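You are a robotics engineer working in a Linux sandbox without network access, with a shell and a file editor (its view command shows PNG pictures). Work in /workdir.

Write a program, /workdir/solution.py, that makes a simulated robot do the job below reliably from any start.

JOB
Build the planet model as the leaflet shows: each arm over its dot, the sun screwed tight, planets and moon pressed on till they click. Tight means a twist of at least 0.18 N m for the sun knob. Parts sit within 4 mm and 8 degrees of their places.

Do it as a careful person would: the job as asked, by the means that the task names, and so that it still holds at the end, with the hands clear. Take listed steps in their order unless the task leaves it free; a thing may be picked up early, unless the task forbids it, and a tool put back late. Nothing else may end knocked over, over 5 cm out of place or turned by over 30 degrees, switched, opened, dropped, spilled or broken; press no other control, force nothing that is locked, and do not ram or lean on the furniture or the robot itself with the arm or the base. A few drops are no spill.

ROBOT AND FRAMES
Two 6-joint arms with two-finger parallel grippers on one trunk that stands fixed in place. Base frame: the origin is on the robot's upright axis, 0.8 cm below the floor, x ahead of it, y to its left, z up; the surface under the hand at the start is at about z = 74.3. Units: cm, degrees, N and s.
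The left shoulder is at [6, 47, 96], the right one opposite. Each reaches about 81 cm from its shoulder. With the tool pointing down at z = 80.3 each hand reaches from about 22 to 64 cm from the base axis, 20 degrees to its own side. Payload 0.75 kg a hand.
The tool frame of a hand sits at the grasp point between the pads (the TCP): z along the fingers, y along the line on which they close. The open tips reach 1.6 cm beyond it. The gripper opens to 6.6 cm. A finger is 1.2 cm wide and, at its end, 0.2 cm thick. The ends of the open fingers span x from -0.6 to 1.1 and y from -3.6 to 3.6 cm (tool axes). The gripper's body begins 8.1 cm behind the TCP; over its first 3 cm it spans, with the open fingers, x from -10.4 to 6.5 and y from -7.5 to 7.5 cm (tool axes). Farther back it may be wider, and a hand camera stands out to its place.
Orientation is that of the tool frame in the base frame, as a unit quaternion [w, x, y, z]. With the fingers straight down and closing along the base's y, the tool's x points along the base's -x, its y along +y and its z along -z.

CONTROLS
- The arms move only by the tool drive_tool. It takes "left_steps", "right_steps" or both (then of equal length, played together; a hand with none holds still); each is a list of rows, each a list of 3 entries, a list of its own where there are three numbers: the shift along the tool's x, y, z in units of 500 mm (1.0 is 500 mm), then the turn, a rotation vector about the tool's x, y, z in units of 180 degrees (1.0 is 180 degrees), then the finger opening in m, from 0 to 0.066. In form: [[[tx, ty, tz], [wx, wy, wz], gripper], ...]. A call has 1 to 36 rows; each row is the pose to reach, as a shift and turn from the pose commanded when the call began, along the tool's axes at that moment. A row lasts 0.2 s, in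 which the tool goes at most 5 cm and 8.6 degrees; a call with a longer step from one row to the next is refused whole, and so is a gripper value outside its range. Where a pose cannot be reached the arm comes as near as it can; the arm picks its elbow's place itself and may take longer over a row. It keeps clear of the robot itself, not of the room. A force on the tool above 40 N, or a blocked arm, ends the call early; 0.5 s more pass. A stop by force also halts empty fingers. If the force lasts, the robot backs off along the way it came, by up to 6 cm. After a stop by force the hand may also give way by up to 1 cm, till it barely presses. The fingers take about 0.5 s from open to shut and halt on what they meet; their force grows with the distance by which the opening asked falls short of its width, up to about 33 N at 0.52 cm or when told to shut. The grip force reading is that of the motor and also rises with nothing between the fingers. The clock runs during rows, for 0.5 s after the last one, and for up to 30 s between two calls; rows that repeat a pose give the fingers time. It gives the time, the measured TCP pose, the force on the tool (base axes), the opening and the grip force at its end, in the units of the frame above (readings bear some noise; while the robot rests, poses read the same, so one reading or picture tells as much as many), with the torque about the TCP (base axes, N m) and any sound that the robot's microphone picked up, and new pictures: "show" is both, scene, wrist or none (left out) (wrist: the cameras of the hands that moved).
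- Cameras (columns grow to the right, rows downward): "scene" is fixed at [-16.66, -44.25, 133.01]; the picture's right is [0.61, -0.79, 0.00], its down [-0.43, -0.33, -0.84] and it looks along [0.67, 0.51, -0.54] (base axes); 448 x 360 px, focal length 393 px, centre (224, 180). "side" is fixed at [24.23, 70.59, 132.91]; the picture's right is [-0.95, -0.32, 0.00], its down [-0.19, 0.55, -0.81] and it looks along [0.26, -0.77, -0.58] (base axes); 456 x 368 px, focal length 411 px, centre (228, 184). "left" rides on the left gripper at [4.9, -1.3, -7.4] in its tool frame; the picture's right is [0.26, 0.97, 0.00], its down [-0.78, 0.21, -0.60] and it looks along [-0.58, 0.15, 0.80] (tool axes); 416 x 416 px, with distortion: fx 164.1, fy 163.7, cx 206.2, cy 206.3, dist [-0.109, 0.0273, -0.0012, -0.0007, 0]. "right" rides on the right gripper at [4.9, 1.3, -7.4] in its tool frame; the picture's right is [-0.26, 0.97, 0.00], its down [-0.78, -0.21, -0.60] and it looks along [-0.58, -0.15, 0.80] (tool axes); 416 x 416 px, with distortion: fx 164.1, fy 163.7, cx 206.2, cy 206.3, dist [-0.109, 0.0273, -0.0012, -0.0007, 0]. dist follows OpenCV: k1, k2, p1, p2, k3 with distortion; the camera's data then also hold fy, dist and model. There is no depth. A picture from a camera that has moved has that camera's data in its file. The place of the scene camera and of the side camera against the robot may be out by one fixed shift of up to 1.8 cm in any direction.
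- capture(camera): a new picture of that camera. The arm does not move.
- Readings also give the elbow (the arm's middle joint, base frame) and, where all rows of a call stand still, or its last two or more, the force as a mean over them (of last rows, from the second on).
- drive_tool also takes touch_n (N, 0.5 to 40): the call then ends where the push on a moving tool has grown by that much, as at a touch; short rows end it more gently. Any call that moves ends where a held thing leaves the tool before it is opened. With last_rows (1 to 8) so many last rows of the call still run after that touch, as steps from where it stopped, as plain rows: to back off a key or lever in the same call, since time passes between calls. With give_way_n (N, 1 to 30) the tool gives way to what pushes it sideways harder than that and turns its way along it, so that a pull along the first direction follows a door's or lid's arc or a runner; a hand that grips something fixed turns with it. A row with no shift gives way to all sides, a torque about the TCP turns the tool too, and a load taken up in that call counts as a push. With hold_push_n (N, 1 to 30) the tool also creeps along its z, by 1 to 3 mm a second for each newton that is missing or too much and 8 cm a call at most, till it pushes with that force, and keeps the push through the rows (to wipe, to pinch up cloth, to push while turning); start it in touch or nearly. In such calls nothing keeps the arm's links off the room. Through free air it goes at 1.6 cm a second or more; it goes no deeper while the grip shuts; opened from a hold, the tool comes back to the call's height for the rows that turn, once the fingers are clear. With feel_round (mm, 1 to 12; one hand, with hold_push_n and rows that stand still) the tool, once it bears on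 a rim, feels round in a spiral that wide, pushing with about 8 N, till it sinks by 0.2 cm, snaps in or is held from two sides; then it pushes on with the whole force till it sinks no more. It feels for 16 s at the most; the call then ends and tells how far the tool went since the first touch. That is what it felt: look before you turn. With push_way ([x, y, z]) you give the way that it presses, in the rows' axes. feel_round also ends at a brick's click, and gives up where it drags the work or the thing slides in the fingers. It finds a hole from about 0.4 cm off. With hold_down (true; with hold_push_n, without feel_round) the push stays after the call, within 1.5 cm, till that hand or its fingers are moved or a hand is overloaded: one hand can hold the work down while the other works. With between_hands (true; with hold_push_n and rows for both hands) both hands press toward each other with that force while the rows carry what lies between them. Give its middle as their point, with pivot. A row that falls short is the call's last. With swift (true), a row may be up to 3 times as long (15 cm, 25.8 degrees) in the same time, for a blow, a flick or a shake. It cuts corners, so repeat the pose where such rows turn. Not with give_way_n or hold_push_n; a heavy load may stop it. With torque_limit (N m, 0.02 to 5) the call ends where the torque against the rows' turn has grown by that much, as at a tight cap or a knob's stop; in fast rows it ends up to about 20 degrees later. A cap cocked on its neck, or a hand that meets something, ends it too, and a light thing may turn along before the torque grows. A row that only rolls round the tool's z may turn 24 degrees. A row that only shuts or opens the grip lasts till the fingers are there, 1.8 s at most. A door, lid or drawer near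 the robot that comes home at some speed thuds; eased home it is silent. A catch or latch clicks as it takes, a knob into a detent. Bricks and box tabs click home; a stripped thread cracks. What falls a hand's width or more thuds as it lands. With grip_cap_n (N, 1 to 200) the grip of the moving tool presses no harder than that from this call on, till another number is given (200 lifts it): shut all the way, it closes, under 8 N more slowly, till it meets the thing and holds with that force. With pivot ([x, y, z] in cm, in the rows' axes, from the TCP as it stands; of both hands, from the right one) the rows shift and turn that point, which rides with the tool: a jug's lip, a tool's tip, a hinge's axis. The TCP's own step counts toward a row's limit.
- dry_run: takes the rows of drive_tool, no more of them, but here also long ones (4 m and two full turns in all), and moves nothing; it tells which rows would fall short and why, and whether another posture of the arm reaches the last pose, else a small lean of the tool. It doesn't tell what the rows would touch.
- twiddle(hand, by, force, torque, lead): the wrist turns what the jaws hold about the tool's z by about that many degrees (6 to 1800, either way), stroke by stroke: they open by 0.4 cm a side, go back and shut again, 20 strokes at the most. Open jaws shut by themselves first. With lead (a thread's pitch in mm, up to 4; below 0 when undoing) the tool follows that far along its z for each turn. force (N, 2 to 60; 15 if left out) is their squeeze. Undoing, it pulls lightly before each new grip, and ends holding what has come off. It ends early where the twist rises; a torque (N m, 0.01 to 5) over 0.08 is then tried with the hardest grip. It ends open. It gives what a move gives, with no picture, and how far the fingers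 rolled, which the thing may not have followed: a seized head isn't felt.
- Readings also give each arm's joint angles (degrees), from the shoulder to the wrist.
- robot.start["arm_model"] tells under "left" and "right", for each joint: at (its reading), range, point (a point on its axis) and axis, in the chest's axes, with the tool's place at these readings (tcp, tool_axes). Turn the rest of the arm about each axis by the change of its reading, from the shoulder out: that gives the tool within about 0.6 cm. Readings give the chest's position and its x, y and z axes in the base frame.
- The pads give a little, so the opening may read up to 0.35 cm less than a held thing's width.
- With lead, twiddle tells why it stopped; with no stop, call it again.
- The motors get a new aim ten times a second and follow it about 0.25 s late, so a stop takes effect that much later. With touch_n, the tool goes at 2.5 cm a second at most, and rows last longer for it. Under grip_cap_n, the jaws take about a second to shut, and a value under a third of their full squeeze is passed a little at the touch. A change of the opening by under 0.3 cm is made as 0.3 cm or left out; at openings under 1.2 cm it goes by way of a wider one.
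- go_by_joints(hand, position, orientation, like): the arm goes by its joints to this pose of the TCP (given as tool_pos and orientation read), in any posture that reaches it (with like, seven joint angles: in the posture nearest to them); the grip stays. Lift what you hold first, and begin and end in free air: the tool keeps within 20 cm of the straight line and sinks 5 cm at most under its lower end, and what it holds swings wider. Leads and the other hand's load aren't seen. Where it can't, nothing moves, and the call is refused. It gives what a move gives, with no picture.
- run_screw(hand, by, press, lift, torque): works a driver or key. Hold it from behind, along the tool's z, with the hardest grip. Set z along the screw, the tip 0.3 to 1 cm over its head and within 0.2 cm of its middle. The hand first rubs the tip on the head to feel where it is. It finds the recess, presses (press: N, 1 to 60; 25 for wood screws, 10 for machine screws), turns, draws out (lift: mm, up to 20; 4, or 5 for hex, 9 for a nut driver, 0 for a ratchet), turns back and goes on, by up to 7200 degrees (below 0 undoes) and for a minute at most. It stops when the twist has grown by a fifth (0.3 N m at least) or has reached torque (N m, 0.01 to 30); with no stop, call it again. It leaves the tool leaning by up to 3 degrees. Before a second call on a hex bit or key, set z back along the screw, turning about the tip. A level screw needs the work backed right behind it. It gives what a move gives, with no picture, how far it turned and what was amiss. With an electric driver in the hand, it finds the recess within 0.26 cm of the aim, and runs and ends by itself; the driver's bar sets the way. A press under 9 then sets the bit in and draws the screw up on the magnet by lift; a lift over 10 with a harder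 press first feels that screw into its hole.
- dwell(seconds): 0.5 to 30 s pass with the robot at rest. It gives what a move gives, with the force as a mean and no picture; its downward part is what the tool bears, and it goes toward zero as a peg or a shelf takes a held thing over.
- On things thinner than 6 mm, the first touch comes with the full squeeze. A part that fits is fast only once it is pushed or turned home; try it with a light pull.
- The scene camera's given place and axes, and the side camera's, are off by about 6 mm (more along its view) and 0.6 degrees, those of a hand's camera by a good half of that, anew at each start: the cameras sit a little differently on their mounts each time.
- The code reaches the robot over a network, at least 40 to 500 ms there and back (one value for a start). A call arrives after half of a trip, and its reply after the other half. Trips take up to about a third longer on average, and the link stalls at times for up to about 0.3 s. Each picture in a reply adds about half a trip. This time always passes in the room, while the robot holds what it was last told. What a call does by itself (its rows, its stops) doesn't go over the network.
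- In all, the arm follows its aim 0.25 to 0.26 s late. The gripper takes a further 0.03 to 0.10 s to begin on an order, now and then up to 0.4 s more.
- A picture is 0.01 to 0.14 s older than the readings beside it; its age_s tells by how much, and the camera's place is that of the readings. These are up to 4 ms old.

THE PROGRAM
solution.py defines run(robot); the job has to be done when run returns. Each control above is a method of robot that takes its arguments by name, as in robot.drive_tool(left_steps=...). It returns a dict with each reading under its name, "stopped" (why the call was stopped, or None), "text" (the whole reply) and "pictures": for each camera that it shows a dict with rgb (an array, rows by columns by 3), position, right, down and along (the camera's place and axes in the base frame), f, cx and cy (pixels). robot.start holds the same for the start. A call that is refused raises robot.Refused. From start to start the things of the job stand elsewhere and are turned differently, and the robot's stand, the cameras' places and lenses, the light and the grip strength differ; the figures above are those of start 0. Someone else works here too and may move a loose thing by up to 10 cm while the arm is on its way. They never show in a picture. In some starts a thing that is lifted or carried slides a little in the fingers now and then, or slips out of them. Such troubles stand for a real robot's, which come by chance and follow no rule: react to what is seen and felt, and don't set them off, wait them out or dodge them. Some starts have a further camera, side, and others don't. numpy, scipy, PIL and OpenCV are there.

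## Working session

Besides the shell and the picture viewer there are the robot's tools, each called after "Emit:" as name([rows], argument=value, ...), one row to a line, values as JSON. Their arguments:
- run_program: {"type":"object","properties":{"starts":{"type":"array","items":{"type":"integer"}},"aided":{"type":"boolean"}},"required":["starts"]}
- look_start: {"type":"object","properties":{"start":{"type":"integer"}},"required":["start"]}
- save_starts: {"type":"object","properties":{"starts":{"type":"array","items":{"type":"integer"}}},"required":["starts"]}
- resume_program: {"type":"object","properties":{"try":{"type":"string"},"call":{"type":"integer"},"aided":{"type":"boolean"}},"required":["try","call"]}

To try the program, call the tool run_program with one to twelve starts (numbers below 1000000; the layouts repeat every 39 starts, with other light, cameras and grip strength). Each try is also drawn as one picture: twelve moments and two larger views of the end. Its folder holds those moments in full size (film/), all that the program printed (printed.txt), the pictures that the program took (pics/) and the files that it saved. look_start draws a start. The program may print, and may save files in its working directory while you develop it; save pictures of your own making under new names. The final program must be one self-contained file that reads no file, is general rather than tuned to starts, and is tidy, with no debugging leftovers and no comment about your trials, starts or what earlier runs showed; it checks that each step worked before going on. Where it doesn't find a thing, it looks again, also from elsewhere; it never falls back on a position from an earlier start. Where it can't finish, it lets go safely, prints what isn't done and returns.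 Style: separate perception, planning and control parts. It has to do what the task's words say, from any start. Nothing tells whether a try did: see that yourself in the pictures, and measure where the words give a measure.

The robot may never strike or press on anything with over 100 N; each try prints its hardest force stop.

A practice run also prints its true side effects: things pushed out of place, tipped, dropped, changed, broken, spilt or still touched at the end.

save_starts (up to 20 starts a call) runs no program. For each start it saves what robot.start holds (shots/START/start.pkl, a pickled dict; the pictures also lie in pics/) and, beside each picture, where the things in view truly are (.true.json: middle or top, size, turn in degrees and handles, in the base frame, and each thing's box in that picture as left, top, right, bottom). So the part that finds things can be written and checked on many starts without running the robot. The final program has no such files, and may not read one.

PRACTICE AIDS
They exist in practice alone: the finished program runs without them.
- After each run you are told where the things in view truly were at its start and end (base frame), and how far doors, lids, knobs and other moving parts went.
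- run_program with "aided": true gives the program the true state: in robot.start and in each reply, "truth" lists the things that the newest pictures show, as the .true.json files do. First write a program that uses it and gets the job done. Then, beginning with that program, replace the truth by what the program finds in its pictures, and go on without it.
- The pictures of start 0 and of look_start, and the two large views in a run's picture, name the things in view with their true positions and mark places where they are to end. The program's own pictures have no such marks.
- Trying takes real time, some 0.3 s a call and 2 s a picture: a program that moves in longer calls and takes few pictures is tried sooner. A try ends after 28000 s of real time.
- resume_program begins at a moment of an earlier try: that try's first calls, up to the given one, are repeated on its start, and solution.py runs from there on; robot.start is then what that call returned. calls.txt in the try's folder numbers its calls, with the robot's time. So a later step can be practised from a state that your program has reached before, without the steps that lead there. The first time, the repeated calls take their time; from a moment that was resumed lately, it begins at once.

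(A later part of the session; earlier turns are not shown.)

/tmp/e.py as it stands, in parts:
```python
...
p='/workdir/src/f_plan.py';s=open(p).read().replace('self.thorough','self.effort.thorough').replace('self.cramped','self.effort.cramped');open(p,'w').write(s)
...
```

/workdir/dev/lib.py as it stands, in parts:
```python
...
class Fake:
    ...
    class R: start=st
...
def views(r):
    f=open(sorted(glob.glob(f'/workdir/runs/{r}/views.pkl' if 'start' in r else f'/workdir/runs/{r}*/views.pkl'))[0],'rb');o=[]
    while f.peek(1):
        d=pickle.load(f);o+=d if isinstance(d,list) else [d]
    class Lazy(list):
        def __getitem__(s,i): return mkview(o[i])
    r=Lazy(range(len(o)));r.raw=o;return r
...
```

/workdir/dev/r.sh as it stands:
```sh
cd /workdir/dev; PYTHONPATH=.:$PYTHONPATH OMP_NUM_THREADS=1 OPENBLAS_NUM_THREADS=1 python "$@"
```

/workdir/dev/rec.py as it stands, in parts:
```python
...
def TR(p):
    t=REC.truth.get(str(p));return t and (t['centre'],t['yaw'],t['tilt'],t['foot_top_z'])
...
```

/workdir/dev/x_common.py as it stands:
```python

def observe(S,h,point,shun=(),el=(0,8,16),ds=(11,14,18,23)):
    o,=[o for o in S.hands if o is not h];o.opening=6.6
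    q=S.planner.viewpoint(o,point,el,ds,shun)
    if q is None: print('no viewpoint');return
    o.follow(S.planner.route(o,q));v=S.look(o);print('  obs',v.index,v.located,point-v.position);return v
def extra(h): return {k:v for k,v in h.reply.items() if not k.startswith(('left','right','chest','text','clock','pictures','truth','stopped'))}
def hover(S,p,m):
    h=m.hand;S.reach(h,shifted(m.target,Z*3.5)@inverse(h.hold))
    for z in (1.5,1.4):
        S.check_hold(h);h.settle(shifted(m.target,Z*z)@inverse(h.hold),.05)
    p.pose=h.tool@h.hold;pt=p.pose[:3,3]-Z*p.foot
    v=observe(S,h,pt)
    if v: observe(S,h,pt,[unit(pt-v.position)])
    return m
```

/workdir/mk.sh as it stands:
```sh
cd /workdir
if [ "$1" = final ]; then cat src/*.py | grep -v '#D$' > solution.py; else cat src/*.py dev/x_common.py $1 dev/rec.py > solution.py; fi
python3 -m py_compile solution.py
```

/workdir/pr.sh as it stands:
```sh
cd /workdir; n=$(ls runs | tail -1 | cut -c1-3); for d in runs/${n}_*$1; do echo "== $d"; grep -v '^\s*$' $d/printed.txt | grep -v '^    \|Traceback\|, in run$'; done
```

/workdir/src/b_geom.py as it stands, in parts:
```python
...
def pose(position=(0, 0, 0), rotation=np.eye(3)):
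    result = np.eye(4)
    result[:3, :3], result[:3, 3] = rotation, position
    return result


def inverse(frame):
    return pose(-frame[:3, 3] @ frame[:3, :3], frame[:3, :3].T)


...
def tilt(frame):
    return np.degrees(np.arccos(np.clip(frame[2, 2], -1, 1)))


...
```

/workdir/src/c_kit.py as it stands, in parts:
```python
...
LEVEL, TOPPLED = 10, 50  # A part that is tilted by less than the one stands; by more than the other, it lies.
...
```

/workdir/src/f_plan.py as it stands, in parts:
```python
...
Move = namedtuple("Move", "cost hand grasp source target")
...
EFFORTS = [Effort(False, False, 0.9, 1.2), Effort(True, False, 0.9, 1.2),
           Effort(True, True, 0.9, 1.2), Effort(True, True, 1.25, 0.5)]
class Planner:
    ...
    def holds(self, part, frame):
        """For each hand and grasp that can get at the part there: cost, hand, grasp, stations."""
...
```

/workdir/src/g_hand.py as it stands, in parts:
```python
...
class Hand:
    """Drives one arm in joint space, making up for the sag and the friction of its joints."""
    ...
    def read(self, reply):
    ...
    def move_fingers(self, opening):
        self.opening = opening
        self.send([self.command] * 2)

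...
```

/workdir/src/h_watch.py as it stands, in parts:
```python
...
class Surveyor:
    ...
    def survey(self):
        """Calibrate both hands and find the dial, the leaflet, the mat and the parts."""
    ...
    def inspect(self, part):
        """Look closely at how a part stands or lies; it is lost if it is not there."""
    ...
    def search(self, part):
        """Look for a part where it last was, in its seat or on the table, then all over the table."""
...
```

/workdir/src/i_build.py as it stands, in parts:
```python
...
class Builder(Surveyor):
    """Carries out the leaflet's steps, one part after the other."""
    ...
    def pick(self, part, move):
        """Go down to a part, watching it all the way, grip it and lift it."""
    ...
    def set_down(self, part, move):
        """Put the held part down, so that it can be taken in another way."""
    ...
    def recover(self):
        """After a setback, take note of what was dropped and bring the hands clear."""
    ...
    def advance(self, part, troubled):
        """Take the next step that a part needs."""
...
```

```bash
cd /workdir; sh pr.sh | grep '^RES\|^Set\|^top\|CRASH\|Error' | sort -s -k2,2
```

```text
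toppled
CRASH
TypeError: 'NoneType' object is not subscriptable
RES A 2 2 dyaw 1.0 2.94 [ 0.04 -0.04  0.08]
RES A 0 0 dyaw 0.0 2.94 [ 0.03 -0.04 -0.02]
RES A 0 0 dyaw 0.0 2.94 [ 0.04 -0.03  0.  ]
RES B 0 0 dyaw 0.0 2.76 [ 0.09 -0.04  0.03]
RES B 0 1 dyaw 0.0 2.81 [ 0.   -0.02  0.14]
RES B 1 1 dyaw 0.0 2.76 [ 0.07 -0.02 -0.09]
RES C 1 1 dyaw 0.0 2.94 [-0.11 -0.05  0.13]
RES C 2 2 dyaw -1.0 2.94 [ 0.09 -0.05 -0.01]
RES C 0 0 dyaw -1.0 2.91 [ 0.07 -0.03 -0.08]
RES D 1 1 dyaw 0.0 2.91 [-0.03 -0.05 -0.01]
RES D 1 1 dyaw -1.0 2.94 [ 0.11 -0.04  0.05]
RES D 4 3 dyaw -1.0 2.99 [-0.12 -0.05  0.29]
RES E 1 1 dyaw 1.0 2.63 [-0.01 -0.04  0.05]
RES E 0 1 dyaw 1.0 2.63 [ 0.02 -0.04 -0.  ]
RES E 0 0 dyaw 0.0 2.65 [-0.04 -0.02  0.03]
```

```bash
cd /workdir; cat > /tmp/b.py <<'E'
import glob,re
for f in sorted(glob.glob('/workdir/runs/04[18]*/printed.txt')):
    L=open(f).read().split('\n')
    for i,l in enumerate(L):
        if l.startswith('jupiter ball') and ' True ' in l and L[i+5].startswith('  closed'):
            g=lambda s:' '.join(re.search(r'\[(.*?)\]',s).group(1).split()[:3])
            t=eval(L[i+6][L[i+6].index('('):]);ins=[x for x in L[i-4:i] if 'inspect' in x];t0=eval(ins[-1][ins[-1].rindex(' (['):]) if ins else None
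            print(f[23:25],'t',t[2],'| fit',g(L[i+1]),'/',g(L[i+3]),'| at',g(L[i+4]),'| cl',g(L[i+5]),'| hold',g(L[i+6]),'|',t0 and t0[2])
E
python /tmp/b.py | sort -n -k3
```

```text
39 t 0 | fit -0.01 -0.02 0. / -0.01 0. 0. | at 0.03 0.04 -0.03 | cl -0.07 -0.04 0.01 | hold -0.01 0.01 0. | 0
43 t 0 | fit -0.02 0. 0. / -0. -0. 0. | at -0. -0.04 -0.03 | cl 0.1 -0.05 -0.09 | hold -0.02 -0.02 0. | 0
45 t 0 | fit -0.01 0. 0. / -0.01 0. 0. | at -0.01 -0. 0. | cl 0.13 0.04 0.25 | hold -0.04 0.02 0. | 0
47 t 0 | fit -0. -0. 0. / -0. -0. 0. | at -0.01 -0.02 -0.09 | cl 0.02 0.03 -0.06 | hold -0.04 0.02 0.01 | 0
48 t 0 | fit 0.02 0.01 0. / 0. 0. 0. | at -0.03 -0.01 -0.05 | cl -0.07 -0.04 -0.05 | hold 0.03 0.06 0.01 | 0
49 t 0 | fit -0. -0.01 0. / 0. -0. 0. | at 0.04 0.03 -0.07 | cl 0.11 0.05 0.01 | hold 0.04 -0.06 0.01 | 0
52 t 0 | fit -0.01 0. 0. / -0. -0. 0. | at 0.06 -0.04 -0.03 | cl 0.07 0.02 -0.02 | hold -0.02 -0.05 0.01 | 0
37 t 1 | fit 0. 0.01 0. / 0. 0. 0. | at 0.01 0. -0.11 | cl 0. 0.01 -0.13 | hold 0.01 0.02 0.01 | 0
40 t 1 | fit 0.02 0.01 0. / 0. 0. 0. | at -0. 0.04 -0.03 | cl -0.02 0.03 -0.04 | hold 0. 0.06 0.01 | 0
50 t 1 | fit -0. 0.01 0. / -0. -0. 0. | at 0.05 -0.01 -0.04 | cl 0.02 -0.1 -0.05 | hold 0.01 0.01 0. | 0
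51 t 1 | fit 0.01 0.01 0. / -0. 0.01 0. | at 0.05 -0.03 0.01 | cl 0.03 -0.07 0.01 | hold 0.01 -0. 0. | 0
32 t 2 | fit 0.01 -0. 0. / 0. 0. 0. | at -0. 0.05 -0.02 | cl 0.06 0.11 -0.02 | hold 0.01 0.02 0. | 0
33 t 2 | fit -0.01 0.01 0. / 0. 0. 0. | at 0.03 -0.04 -0.05 | cl 0.11 -0.11 -0.05 | hold 0.01 0.05 0.01 | 0
44 t 2 | fit -0.01 0. 0. / -0. 0. 0. | at -0.11 -0.05 -0.18 | cl -0.18 -0.08 -0.14 | hold -0.02 -0.03 0.01 | 0
44 t 2 | fit 0. 0.01 0. / -0. -0. 0. | at -0.07 -0.01 -0.12 | cl -0.09 -0.05 -0.14 | hold -0.03 0.02 0.01 | 0
67 t 2 | fit 0.01 0.02 0. / 0. -0. 0. | at -0.01 0.04 -0.04 | cl -0.02 0.03 -0.02 | hold 0.06 -0.04 0.01 | 0
38 t 3 | fit -0.03 -0.01 0. / 0.01 0. 0. | at -0.08 -0.09 -0.22 | cl -0.02 -0.1 -0.23 | hold -0.01 0.14 0.01 | 0
41 t 4 | fit 0. 0. 0. / 0. 0. 0. | at -0.01 -0.03 -0.09 | cl 0.06 0.08 -0.1 | hold 0.01 0.04 0.01 | 0
57 t 5 | fit 0. 0. 0. / -0. -0. 0. | at 0.06 -0.05 0.04 | cl 0.06 -0.06 0.05 | hold 0.06 -0.01 0. | 0
42 t 6 | fit -0.01 0.02 0. / -0. -0. 0. | at -0.12 -0.06 -0.08 | cl -0.19 -0.18 -0.14 | hold -0.03 0.01 0.01 | 0
53 t 7 | fit -0.01 0. 0. / -0.01 -0. 0. | at 0.04 0.01 0. | cl 0.14 0.03 0.06 | hold -0.04 -0.05 0. | 0
39 t 9 | fit 0.01 0.02 0. / 0. 0. 0. | at 0.2 0.14 0.19 | cl 0.18 0.15 0.23 | hold -0.06 0.01 0. | 0
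```

```bash
cd /workdir; cat > /tmp/b.py <<'E'
from lib import *
import re
O=[]
for f in sorted(glob.glob('/workdir/runs/04[189]*/printed.txt')):
    L=open(f).read().split('\n');R=views(f.split('/')[3]).raw
    for i,l in enumerate(L):
        if l.startswith('  closed') and L[i+1].startswith('  hold'):
            d=R[int(L[i+1].split()[1])]
            if d['load']!='jupiter ball' or tilt(d['poses']['jupiter ball'])>10: continue
            g=lambda s:np.array(re.search(r'\[(.*?)\]',s).group(1).split()[:3],float)
            T=d['pose']@inverse(d['mount']);y=T[:3,1];x=np.cross(y,Z)
            O.append((d['truth']['jupiter ball']['tilt'],f[14:25],np.array([y@g(L[i-1]),y@g(l),y@g(L[i+1]),x@g(L[i+1])]),np.array([x@g(l),g(l)[2]]),'%.1f'%d['poses']['jupiter ball'][2,3],R[int(L[i+1].split()[1])-1]['truth']['jupiter ball']['tilt']))
for o in sorted(O,key=lambda o:o[0]): print(*o)
E
sh dev/r.sh /tmp/b.py
```

```text
0 041_start47 [-0.01  0.03 -0.03 -0.03] [-0.02 -0.06] 1.9 0
0 041_start52 [ 0.01  0.06 -0.05  0.02] [ 0.04 -0.02] 1.9 0
0 048_start39 [ 0.05 -0.08 -0.   -0.01] [-0.    0.01] 1.9 0
0 048_start43 [-0.02  0.06 -0.03  0.01] [ 0.09 -0.09] 1.9 0
0 048_start45 [-0.01  0.14 -0.03 -0.03] [-0.    0.25] 1.9 0
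0 048_start48 [ 0.02  0.07 -0.07  0.  ] [ 0.04 -0.05] 1.9 0
0 048_start49 [ 0.02 -0.02 -0.02 -0.01] [-0.04  0.08] 1.9 0
0 048_start49 [-0.05 -0.1   0.03 -0.06] [-0.07  0.01] 1.9 0
0 049_start53 [ 0.02  0.02 -0.05 -0.02] [ 0.07 -0.01] 1.9 0
0 049_start53 [ 0.04  0.06 -0.04 -0.01] [-0.   -0.03] 1.9 0
0 049_start53 [-0.03 -0.07 -0.03  0.02] [ 0.05 -0.01] 1.9 0
0 049_start53 [-0.    0.02 -0.03 -0.01] [ 0.01 -0.1 ] 1.9 0
0 049_start53 [-0.05  0.03 -0.03 -0.02] [-0.03  0.06] 1.9 0
1 041_start37 [ 0.   -0.01 -0.02 -0.01] [-0.   -0.13] 1.9 0
1 041_start50 [ 0.05 -0.01  0.01 -0.01] [ 0.1  -0.05] 1.9 0
1 048_start40 [-0.04 -0.02 -0.06  0.02] [ 0.03 -0.04] 1.9 0
1 048_start51 [ 0.06  0.06  0.01 -0.01] [0.05 0.01] 1.9 0
1 049_start53 [ 0.08  0.26 -0.05 -0.03] [-0.05  0.17] 1.9 1
1 049_start53 [-0.03 -0.08 -0.05 -0.01] [-0.04  0.01] 1.9 1
1 049_start53 [ 0.   -0.14 -0.04 -0.03] [-0.01  0.06] 1.9 1
1 049_start53 [ 0.02 -0.02 -0.02 -0.03] [0.05 0.13] 1.9 0
1 049_start53 [-0.08 -0.16 -0.04 -0.08] [0.03 0.  ] 1.9 1
1 049_start53 [ 0.   -0.06 -0.04  0.02] [ 0.04 -0.01] 1.9 0
1 049_start53 [-0.03 -0.08 -0.03 -0.01] [ 0.01 -0.1 ] 1.9 1
2 041_start32 [-0.04 -0.13 -0.02  0.  ] [ 0.   -0.02] 1.9 0
2 041_start33 [ 0.05  0.16 -0.03 -0.04] [-0.   -0.05] 1.9 0
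2 041_start67 [-0.01  0.   -0.03 -0.06] [ 0.04 -0.02] 1.9 0
2 048_start44 [-0.07 -0.07 -0.03 -0.01] [ 0.07 -0.14] 1.9 0
2 048_start44 [-0.12 -0.19 -0.03  0.02] [ 0.03 -0.14] 1.9 0
2 049_start53 [-0.04  0.07 -0.04 -0.02] [0.06 0.06] 1.9 2
2 049_start53 [ 0.01 -0.04 -0.04 -0.04] [ 0.03 -0.04] 1.9 2
3 041_start38 [-0.02  0.03 -0.08 -0.12] [ 0.1  -0.23] 1.9 0
3 049_start53 [ 0.25  0.23 -0.05 -0.05] [-0.01  0.32] 1.9 4
4 041_start41 [ 0.03 -0.1  -0.04  0.01] [-0.01 -0.1 ] 1.9 0
5 041_start57 [ 0.03  0.04 -0.01 -0.06] [-0.07  0.05] 1.9 0
6 041_start42 [-0.1  -0.14 -0.03 -0.  ] [ 0.22 -0.14] 1.9 0
7 048_start53 [ 0.04  0.14 -0.04  0.05] [-0.03  0.06] 1.9 0
9 048_start39 [-0.14 -0.15 -0.01  0.06] [-0.18  0.23] 1.9 0
```

```bash
cd /workdir; cat > dev/x_j.py <<'E'


def run(robot):
    S=Builder(robot);S.survey();p=S.scene.parts[-1];pl=S.planner;so=Hand.set_opening;rng=np.random.default_rng()
    for k in range(24):
        mode='ABC'[k%3]
        if k%3==0: off=np.r_[rng.uniform(-.25,.25),rng.uniform(-.2,.2),0]
        try:
            if p.pose is not None and k==0: S.inspect(p)
            if p.pose is None: S.search(p)
            for _ in range(4):
                if tilt(p.pose)>LEVEL: S.advance(p,False)
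            p.depth={'B':.35}.get(mode,.9);pl.effort=EFFORTS[0]
            c,h,g,st=min(pl.holds(p,pose(p.pose[:3,3])),key=lambda o:o[0]+min(s[0] for s in o[3]));f=sorted(st,key=lambda s:s[0])[min(k//3,len(st)-1)][1]
            def close(h,o):
                if o==0 and mode=='C':
                    so(h,p.span+.5)
                    for d in (.15,-.2,-.55): h.move_fingers(p.span+d)
                so(h,o)
            Hand.set_opening=close;m=Move(0,h,g@pose(off),f,f);y0=TR(p)[1];S.pick(p,m)
            print('RES',mode,TR(p)[2],off[:2] if mode=='C' else '')
            S.set_down(p,m);p.pose=pose(p.pose[:3,3])
        except Setback as e: print('Setback',e);S.recover()
E
sh mk.sh dev/x_j.py
```

```text
(no output)
```

Emit:
run_program(starts=[39,57,41], aided=true)

```text
start 39: the program ran to its end; ended at 1299 s after 817 calls; force stops 0; side effects: none; picture: runs/050_start39/film.png
truly, at the start (base frame, cm): star dial middle [46.3, -2.9, 81.6], turned -95.0 degrees; saturn arm middle [32.8, 21.8, 80.2], turned -95.0 degrees; jupiter arm middle [29.0, -25.8, 79.6], turned -95.0 degrees; mars arm middle [43.3, 30.2, 79.0], turned 160.0 degrees; earth arm middle [35.0, -26.2, 78.3], turned -95.0 degrees; venus arm middle [43.9, 21.3, 77.7], turned -110.0 degrees; mercury arm middle [42.3, -31.0, 77.0], turned 100.0 degrees; spacer collar middle [51.9, 14.7, 75.9], turned 177.0 degrees; saturn ball middle [57.6, 28.5, 76.8], turned -136.0 degrees; jupiter ball middle [56.9, -23.7, 77.1], turned -107.0 degrees; mars ball middle [32.4, 32.2, 76.3], turned -6.0 degrees; earth ball middle [46.0, -19.3, 76.5], turned -1.0 degrees; moon ball middle [42.3, -18.1, 76.1], turned 75.0 degrees; venus ball middle [29.2, 11.1, 76.5], turned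 -83.0 degrees; mercury ball middle [29.8, -0.4, 76.2], turned -175.0 degrees; sun knob middle [30.6, -13.9, 77.5], turned -95.0 degrees
truly, at the end (base frame, cm): star dial middle [46.3, -2.9, 81.6], turned -95.0 degrees; saturn arm middle [32.8, 21.8, 80.2], turned -95.0 degrees; jupiter arm middle [29.0, -25.8, 79.6], turned -95.0 degrees; mars arm middle [43.3, 30.2, 79.0], turned 160.0 degrees; earth arm middle [35.0, -26.2, 78.3], turned -95.0 degrees; venus arm middle [43.9, 21.3, 77.7], turned -110.0 degrees; mercury arm middle [42.3, -31.0, 77.0], turned 100.0 degrees; spacer collar middle [51.9, 14.7, 75.9], turned 177.0 degrees; saturn ball middle [57.6, 28.5, 76.8], turned -136.0 degrees; jupiter ball middle [42.8, -21.3, 77.1], turned -64.0 degrees; mars ball middle [32.4, 32.2, 76.3], turned -6.0 degrees; earth ball middle [46.0, -19.3, 76.5], turned -1.0 degrees; moon ball middle [42.3, -18.1, 76.1], turned 75.0 degrees; venus ball middle [29.2, 11.1, 76.5], turned -83.0 degrees; mercury ball middle [29.8, -0.4, 76.2], turned -175.0 degrees; sun knob middle [30.6, -13.9, 77.5], turned -95.0 degrees

start 57: the program ran to its end; ended at 1010 s after 665 calls; force stops 0; side effects: none; picture: runs/050_start57/film.png
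truly, at the start (base frame, cm): star dial middle [50.4, -3.4, 80.5], turned -88.0 degrees; saturn arm middle [34.1, 19.6, 79.1], turned -88.0 degrees; jupiter arm middle [35.9, -25.3, 78.3], turned 90.0 degrees; mars arm middle [47.8, 24.5, 77.9], turned 61.0 degrees; earth arm middle [50.8, -29.8, 76.9], turned -173.0 degrees; venus arm middle [32.6, -8.3, 76.6], turned -139.0 degrees; mercury arm middle [50.4, -35.9, 75.9], turned -2.0 degrees; spacer collar middle [32.0, 8.2, 74.8], turned 132.0 degrees; saturn ball middle [57.4, 23.8, 75.6], turned -176.0 degrees; jupiter ball middle [65.8, -29.9, 75.9], turned 82.0 degrees; mars ball middle [56.7, 29.8, 75.2], turned 62.0 degrees; earth ball middle [62.3, -34.7, 75.4], turned 13.0 degrees; moon ball middle [30.8, -16.1, 74.0], turned -70.0 degrees; venus ball middle [38.7, 19.8, 75.3], turned -16.0 degrees; mercury ball middle [55.6, -34.5, 75.1], turned 34.0 degrees; sun knob middle [43.4, -20.7, 76.3], turned 121.0 degrees
truly, at the end (base frame, cm): star dial middle [50.6, -3.2, 80.5], turned -88.0 degrees; saturn arm middle [34.1, 19.6, 79.1], turned -88.0 degrees; jupiter arm middle [35.9, -25.3, 78.3], turned 90.0 degrees; mars arm middle [47.8, 24.5, 77.9], turned 61.0 degrees; earth arm middle [50.8, -29.8, 76.9], turned -173.0 degrees; venus arm middle [32.6, -8.3, 76.6], turned -139.0 degrees; mercury arm middle [50.5, -35.9, 75.9], turned -2.0 degrees; spacer collar middle [32.0, 8.2, 74.8], turned 132.0 degrees; saturn ball middle [57.4, 23.8, 75.6], turned -176.0 degrees; jupiter ball middle [56.2, -17.6, 75.9], turned 113.0 degrees; mars ball middle [56.7, 29.8, 75.2], turned 62.0 degrees; earth ball middle [62.3, -34.7, 75.4], turned 13.0 degrees; moon ball middle [30.8, -16.1, 74.0], turned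 -70.0 degrees; venus ball middle [38.7, 19.8, 75.3], turned -16.0 degrees; mercury ball middle [55.6, -34.5, 75.1], turned 34.0 degrees; sun knob middle [43.4, -20.7, 76.3], turned 121.0 degrees

start 41: the program ran to its end; ended at 1023 s after 737 calls; force stops 0; side effects: none; picture: runs/050_start41/film.png
truly, at the start (base frame, cm): star dial middle [51.5, -4.8, 79.9], turned -87.0 degrees; saturn arm middle [35.0, 18.0, 78.5], turned -87.0 degrees; jupiter arm middle [36.5, -28.3, 77.7], turned -81.0 degrees; mars arm middle [40.9, 19.4, 77.3], turned -87.0 degrees; earth arm middle [43.2, -29.3, 76.5], turned -87.0 degrees; venus arm middle [46.9, 19.8, 75.9], turned -87.0 degrees; mercury arm middle [49.1, -27.5, 75.3], turned -87.0 degrees; spacer collar middle [34.9, 6.9, 74.2], turned 86.0 degrees; saturn ball middle [61.6, 25.6, 75.0], turned -96.0 degrees; jupiter ball middle [60.1, -30.5, 75.3], turned 5.0 degrees; mars ball middle [58.8, 14.8, 74.6], turned -132.0 degrees; earth ball middle [52.4, -33.4, 74.8], turned -165.0 degrees; moon ball middle [50.5, -39.9, 73.6], turned 31.0 degrees; venus ball middle [34.3, -8.6, 74.7], turned 31.0 degrees; mercury ball middle [52.0, -21.4, 74.5], turned -88.0 degrees; sun knob middle [33.5, -14.2, 75.7], turned -120.0 degrees
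truly, at the end (base frame, cm): star dial middle [51.5, -4.8, 79.9], turned -87.0 degrees; saturn arm middle [35.0, 18.0, 78.5], turned -87.0 degrees; jupiter arm middle [36.5, -28.3, 77.7], turned -81.0 degrees; mars arm middle [41.0, 19.4, 77.3], turned -87.0 degrees; earth arm middle [43.2, -29.3, 76.5], turned -87.0 degrees; venus arm middle [46.9, 19.8, 75.9], turned -87.0 degrees; mercury arm middle [49.2, -27.4, 75.3], turned -87.0 degrees; spacer collar middle [34.9, 6.9, 74.2], turned 86.0 degrees; saturn ball middle [61.6, 25.6, 75.0], turned -96.0 degrees; jupiter ball middle [46.1, -21.2, 75.3], turned 164.0 degrees; mars ball middle [58.8, 14.8, 74.6], turned -132.0 degrees; earth ball middle [52.4, -33.4, 74.8], turned -165.0 degrees; moon ball middle [50.5, -39.9, 73.6], turned 31.0 degrees; venus ball middle [34.4, -8.6, 74.7], turned 31.0 degrees; mercury ball middle [52.0, -21.4, 74.5], turned -88.0 degrees; sun knob middle [33.5, -14.2, 75.7], turned -120.0 degrees
```

```bash
cd /workdir; sh pr.sh | grep '^==\|^RES\|^Set\|^top\|CRASH\|Error' | sed 's/RES //' | tr '\n' ' ' | sed 's/\]/]\n/g'
```

```text
== runs/050_start39 A 3  B 1  C 2 [0.15 0.19]
 A 0  B 1  Setback stopped in row 2 (right hand): the held thing left the tool; the commanded pose is now the measured one A 0  B 0  C 2 [ 0.08 -0.09]
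 A 0  B 0  Setback stopped in row 2 (right hand): the held thing left the tool; the commanded pose is now the measured one Setback the jupiter ball is not where it was Setback the jupiter ball is not where it was Setback the jupiter ball is not where it was Setback the jupiter ball is not where it was B 0  C 2 [ 0.21 -0.08]
 A 1  B 0  C 1 [0.17 0.12]
 A 1  B 0  C 2 [-0.15  0.04]
 == runs/050_start41 A 1  B 0  C 3 [-0.04 -0.12]
 A 0  B 0  C 1 [-0.19  0.  ]
 A 1  B 0  C 2 [0.24 0.06]
 A 2  B 1  C 3 [ 0.15 -0.09]
 A 2  B 3  C 1 [-0.14  0.1 ]
 A 3  B 0  C 1 [-0.13 -0.04]
 A 3  B 1  Setback stopped in row 2 (right hand): the held thing left the tool; the commanded pose is now the measured one Setback the jupiter ball is not where it was B 0  C 0 [-0.17  0.18]
 == runs/050_start57 A 0  B 1  C 4 [ 0.2  -0.05]
 Setback the jupiter ball is not where it was Setback there is no way to bring the jupiter ball to its seat Setback there is no way to bring the jupiter ball to its seat Setback there is no way to bring the jupiter ball to its seat Setback there is no way to bring the jupiter ball to its seat Setback there is no way to bring the jupiter ball to its seat Setback there is no way to bring the jupiter ball to its seat Setback there is no way to bring the jupiter ball to its seat Setback there is no way to bring the jupiter ball to its seat A 76  B 80  Setback stopped in row 2 (right hand): the held thing left the tool; the commanded pose is now the measured one A 62  B 46  Setback stopped in row 2 (right hand): the held thing left the tool; the commanded pose is now the measured one Setback the jupiter ball is not where it was B 7  C 10 [0.22 0.14]
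 A 1  B 0  C 2 [-0.23  0.08]
 
```

```bash
cd /workdir && wc -l src/*.py && cat src/a_head.py src/c_kit.py
```

```text
    26 src/a_head.py
   148 src/b_geom.py
   198 src/c_kit.py
   341 src/d_view.py
   344 src/e_find.py
   463 src/f_plan.py
   186 src/g_hand.py
   141 src/h_watch.py
   331 src/i_build.py
  2178 total
"""Build the planet model: six arms on the hexagonal post, the collar, the sun and the balls.

The joint readings are only roughly true, so every hand picture is located against the
grid of the cutting mat and the rings of the dial, and these fixes calibrate the arms as
the work goes on. Poses are 4 x 4 matrices in the mat's frame (z = 0 on its top); units
are cm, degrees and N.

The file has five parts: the kit, geometry, perception, planning and control.
"""
from collections import namedtuple
from functools import lru_cache, partial
from itertools import cycle, product

import cv2
import numpy as np
from scipy import ndimage
from scipy.spatial.distance import cdist
from scipy.spatial.transform import Rotation


class Setback(Exception):
    """A step did not work; it may be tried again."""


class Blocked(Setback):
    """There is no plan for a part as things stand."""


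# ======================================================================================
# The kit
# ======================================================================================

GRID_PITCH, MAT_THICKNESS, MAT_COLOUR = 2.0, 0.8, np.array([74, 128, 92])
MAT_PEGS = np.array([(5.3, -27.4), (5.3, -20), (5.3, 20), (12.2, -27.4), (12.2, -20), (12.2, 20), (12.2, 28)])
DIAL_RADIUS, DIAL_TOP, DOT_RADIUS = 12.8, 1.62, 0.75
GROUNDS = np.array([0, -MAT_THICKNESS, DIAL_TOP])  # The mat, the table and the dial.
RING_RADII = np.array([11.4, 9.825, 8.25, 6.675, 5.1, 3.725])
POST_FOOT, POST_SHOULDER, POST_TOP = 2.62, 10.4, 12.7
HUB_FLAT, HUB_HOLE, HUB_HEIGHT, HUB_COLOUR = 1.3, 0.52, 1.3, (140, 100, 28)
COLLAR_COLOUR, SUN_COLOUR = (48, 45, 42), (242, 188, 40)
# Polished faces run from dark to glaring with the light.
SHADES = {HUB_COLOUR: [(60, 42, 12), (95, 66, 18), (200, 145, 40), (250, 195, 70), (255, 230, 150), (255, 250, 225)],
          COLLAR_COLOUR: [(90, 83, 75), (150, 138, 122)], SUN_COLOUR: [(215, 145, 15)]}
ROD_RADIUS, BRANCH_DROP, CUP_RADIUS, CUP_TOP, PIN_LENGTH = 0.15, 2.2, 0.45, 11.94, 0.7
SOCKET_RADIUS, CLICK_TRAVEL, RING_RADIUS = 0.5, 0.09, 2.2
KNOB_BASE, COLLAR_HEIGHT, SCREW_PITCH, THREAD_LENGTH = 0.95, 1.2, 0.1, 0.63
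LEVEL, TOPPLED = 10, 50  # A part that is tilted by less than the one stands; by more than the other, it lies.
LEAFLET_WIDTH, LEAFLET_RISE = 42.0, np.array([15.0, 0, 26.0])

# From the bottom up: the bearing of the arm's dot, and how far out its pins stand.
ARMS = {"saturn": (180, [11.6]), "jupiter": (0, [10.0]), "mars": (120, [8.4]),
        "earth": (300, [6.8, 9.8]), "venus": (60, [5.2]), "mercury": (240, [3.8])}
# In the leaflet's order: the radius, the height of the middle and the colour.
BALLS = {"sun": (2.1, 2.2, SUN_COLOUR),
         "venus": (1.0, 1.3, (240, 217, 88)), "mercury": (0.8, 1.1, (160, 154, 142)),
         "mars": (0.9, 1.22, (192, 68, 43)), "moon": (0.7, 0.93, (245, 240, 227)),
         "earth": (1.0, 1.4, (63, 125, 187)),
         "saturn": (1.3, 1.6, (239, 226, 164)), "jupiter": (1.6, 1.9, (238, 181, 105))}


def line(start, end, radius=0.0, pitch=0.3):
    """Samples of a sharp edge, or of both flanks of a rod: point, direction, signed radius."""
    start, end = np.array(start, float), np.array(end, float)
    count = int(length(end - start) / pitch) + 1
    return [np.r_[start + (end - start) * (k + 0.5) / count, unit(end - start), flank]
            for k in range(count) for flank in {radius, -radius}]


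def circle(centre, radius, count=24):
    return [np.r_[centre + radius * spoke(angle), spoke(angle + 90), 0]
            for angle in np.arange(count) * 360 / count]


def hexagon(height, flat):
    corners = Z * height + spoke(np.arange(30, 391, 60.0)) * flat / np.cos(np.pi / 6)
    return [sample for a, b in zip(corners, corners[1:]) for sample in line(a, b)]


def beads(start, end, radius):
    """Spheres (centre, radius) that fill a rod."""
    count = int(length(np.subtract(end, start)) / max(radius, 0.5)) + 2
    return [np.r_[point, radius] for point in np.linspace(start, end, count)]


def placed(frame, spheres):
    return np.c_[apply(frame, spheres[:, :3]), spheres[:, 3]]


def wreath(centre, radius, thickness, count=12):
    return [np.r_[centre + radius * spoke(angle), thickness] for angle in np.arange(count) * 360 / count]


HUB_EDGES = np.array([sample for z in (-0.5, 0.5) for flat in (HUB_FLAT, HUB_HOLE)
                      for sample in hexagon(z * HUB_HEIGHT, flat)]
                     + [sample for corner in spoke(np.arange(30, 360, 60.0)) * HUB_FLAT / np.cos(np.pi / 6)
                        for sample in line(corner - Z * HUB_HEIGHT / 2, corner + Z * HUB_HEIGHT / 2)])


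def beyond_hub(points):
    """How far points of an arm's frame lie outside the faces of its hub."""
    across = (points @ spoke(np.arange(0, 360, 60.0)).T).max(1)
    return np.maximum(across - HUB_FLAT, np.abs(points[:, 2]) - HUB_HEIGHT / 2)


class Thing:
    """A rigid thing: its edges and the spheres that fill it, in its own frame, and its pose.

    radius is half the width at which it is gripped; a round thing is a sphere of that
    radius on a socket. foot is the height of its origin when it stands, and base the
    radius on which it stands. It is held at depth beyond the TCP, and the fingers pass it
    at opening. A part is fitted when it is on the model, and fast once it has been pushed
    or screwed home.
    """

    def __init__(self, name, kind, edges, body, radius=0.0, foot=0.0, colour=None):
        self.name, self.kind, self.radius, self.foot, self.colour = name, kind, radius, foot, colour
        self.edges, self.body = np.reshape(edges, (-1, 7)), np.array(body)
        self.round = kind in ("ball", "knob")
        self.span = 2 * (RING_RADIUS if str(self) == "saturn ball" else radius)
        self.base = {"ball": SOCKET_RADIUS, "knob": KNOB_BASE}.get(kind, radius)
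        self.depth, self.opening = 0.9, self.span + 1.2
        self.pose, self.last_place, self.fitted, self.fast = None, None, False, False

    def __str__(self):
        return f"{self.name} {self.kind}"

    def lose(self):
        if self.pose is not None:
            self.pose, self.last_place, self.fitted = None, self.pose[:3, 3], False

    def spheres(self, frame=None):
        return placed(self.pose if frame is None else frame, self.body)

    def rest_height(self, frame):
        """How high its origin is when it rests on level ground, turned like frame."""
        cosine, sine = frame[2, 2], length(frame[2, :2])
        if self.kind == "arm":
            return (HUB_EDGES[:, :3] @ frame[2, :3]).max()
        return max(self.foot * cosine + self.base * sine, self.span / 2 * sine, self.radius * self.round)

    def outline(self, eye, up):
        """Points and directions of the edges as they are seen from a point of its frame.
        The faces of a hub mirror the ground and do not show, unless they look up."""
        edges = self.edges
        if self.kind in ("arm", "hub"):
            seen, lit = (beyond_hub(HUB_EDGES[:, :3] + 0.05 * way) for way in (unit(eye), up))
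            edges = np.r_[HUB_EDGES[(seen > 0.002) & (lit > 0.02)], edges]
        points, directions = edges[:, :3], edges[:, 3:6]
        points = points + edges[:, 6:] * unit(np.cross(directions, points - eye))
        if not self.round:
            return points, directions
        sights = unit(eye - points)
        seen = (length(np.cross(points, sights)) > self.radius) | ((points * sights).sum(1) > 0)
        sine, axis = self.radius / length(eye), unit(eye)
        side = unit(np.cross(axis, X))
        outward = spoke(np.arange(0, 360, 10.0))[:, :2] @ [side, np.cross(axis, side)]
        rim = self.radius * (axis * sine + outward * np.sqrt(max(1 - sine ** 2, 0)))
        return np.r_[rim, points[seen]], np.r_[np.cross(axis, outward), directions[seen]]


def hub_height(name):
    """The height of the middle of an arm's hub in the finished model."""
    return POST_FOOT + (list(ARMS).index(name) + 0.5) * HUB_HEIGHT


def make_hub(stub=()):
    return Thing("bare", "hub", stub, wreath(0, 0.8, 0.65, 6), HUB_FLAT, HUB_HEIGHT / 2, HUB_COLOUR)


def make_arm(name):
    reaches, cup = ARMS[name][1], CUP_TOP - hub_height(name)
    rods = [([1.6, 0, 0], [reaches[0], 0, 0]), ([reaches[0], 0, 0], [reaches[0], 0, cup - 0.6])]
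    for reach in reaches[1:]:
        rods += [([reaches[0], 0, cup - BRANCH_DROP], [reach, 0, cup - BRANCH_DROP]),
                 ([reach, 0, cup - BRANCH_DROP], [reach, 0, cup - 0.6])]
    edges, body = [], list(make_hub().body)
    for start, end in rods:
        edges += line(start, end, ROD_RADIUS)
        body += beads(start, end, 0.25)
    for reach in reaches:
        edges += circle(np.array([reach, 0, cup]), CUP_RADIUS, 12)
        body += [[reach, 0, cup - 0.3, 0.5], [reach, 0, cup + PIN_LENGTH - 0.25, 0.3]]
    return Thing(name, "arm", edges, body, HUB_FLAT, HUB_HEIGHT / 2, HUB_COLOUR)


def make_ball(name):
    radius, foot, colour = BALLS[name]
    edges, body = [], [[0, 0, 0, radius], [0, 0, SOCKET_RADIUS - foot, SOCKET_RADIUS]]
    if name == "saturn":
        edges, body = circle(0 * Z, RING_RADIUS, 48), body + wreath(0, 1.9, 0.3, 20)
    return Thing(name, "knob" if name == "sun" else "ball", edges, body, radius, foot, colour)


def make_pin():
    """The top of an arm, with its origin where a ball comes to sit."""
    edges = circle(0 * Z, CUP_RADIUS, 20) + line(-2.2 * Z, -0.7 * Z, ROD_RADIUS, 0.5)
    return Thing("upright", "pin", edges, [[0, 0, 0, PIN_LENGTH]], CUP_RADIUS, 0, HUB_COLOUR)


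def make_collar():
    edges = circle(0.6 * Z, 1.2) + circle(-0.6 * Z, 1.2) + circle(0.6 * Z, 0.6) + line(-0.6 * Z, 0.6 * Z, 1.2)
    return Thing("spacer", "collar", edges, wreath(0, 0.6, 0.6, 6), 1.2, 0.6, COLLAR_COLOUR)


def make_dial():
    body = beads(POST_FOOT * Z, (POST_TOP - 0.6) * Z, 0.6) + wreath(DIAL_TOP * Z, 1.0, 1.0, 6)
    return Thing("star", "dial", [], body + wreath(0.6 * Z, DIAL_RADIUS - 0.4, 0.7, 90))


def make_leaflet():
    left, right = Y * LEAFLET_WIDTH / 2, -Y * LEAFLET_WIDTH / 2
    edges = line(left, right, pitch=1.0)
    for corner in (left, right):
        edges += line(corner, corner + LEAFLET_RISE, pitch=1.0)
    body, behind = [], np.cross(Y, unit(LEAFLET_RISE))
    for share in np.linspace(0.04, 0.96, 13):
        row = share * LEAFLET_RISE + 1.3 * behind
        body += [np.r_[point, 1.8] for point in np.linspace(row + left - Y, row + right + Y, 18)]
    return Thing("standing", "leaflet", edges, body)


def make_parts():
    """The loose parts in the order in which the leaflet has them fitted."""
    return [make_arm(name) for name in ARMS] + [make_collar()] + [make_ball(name) for name in BALLS]
```

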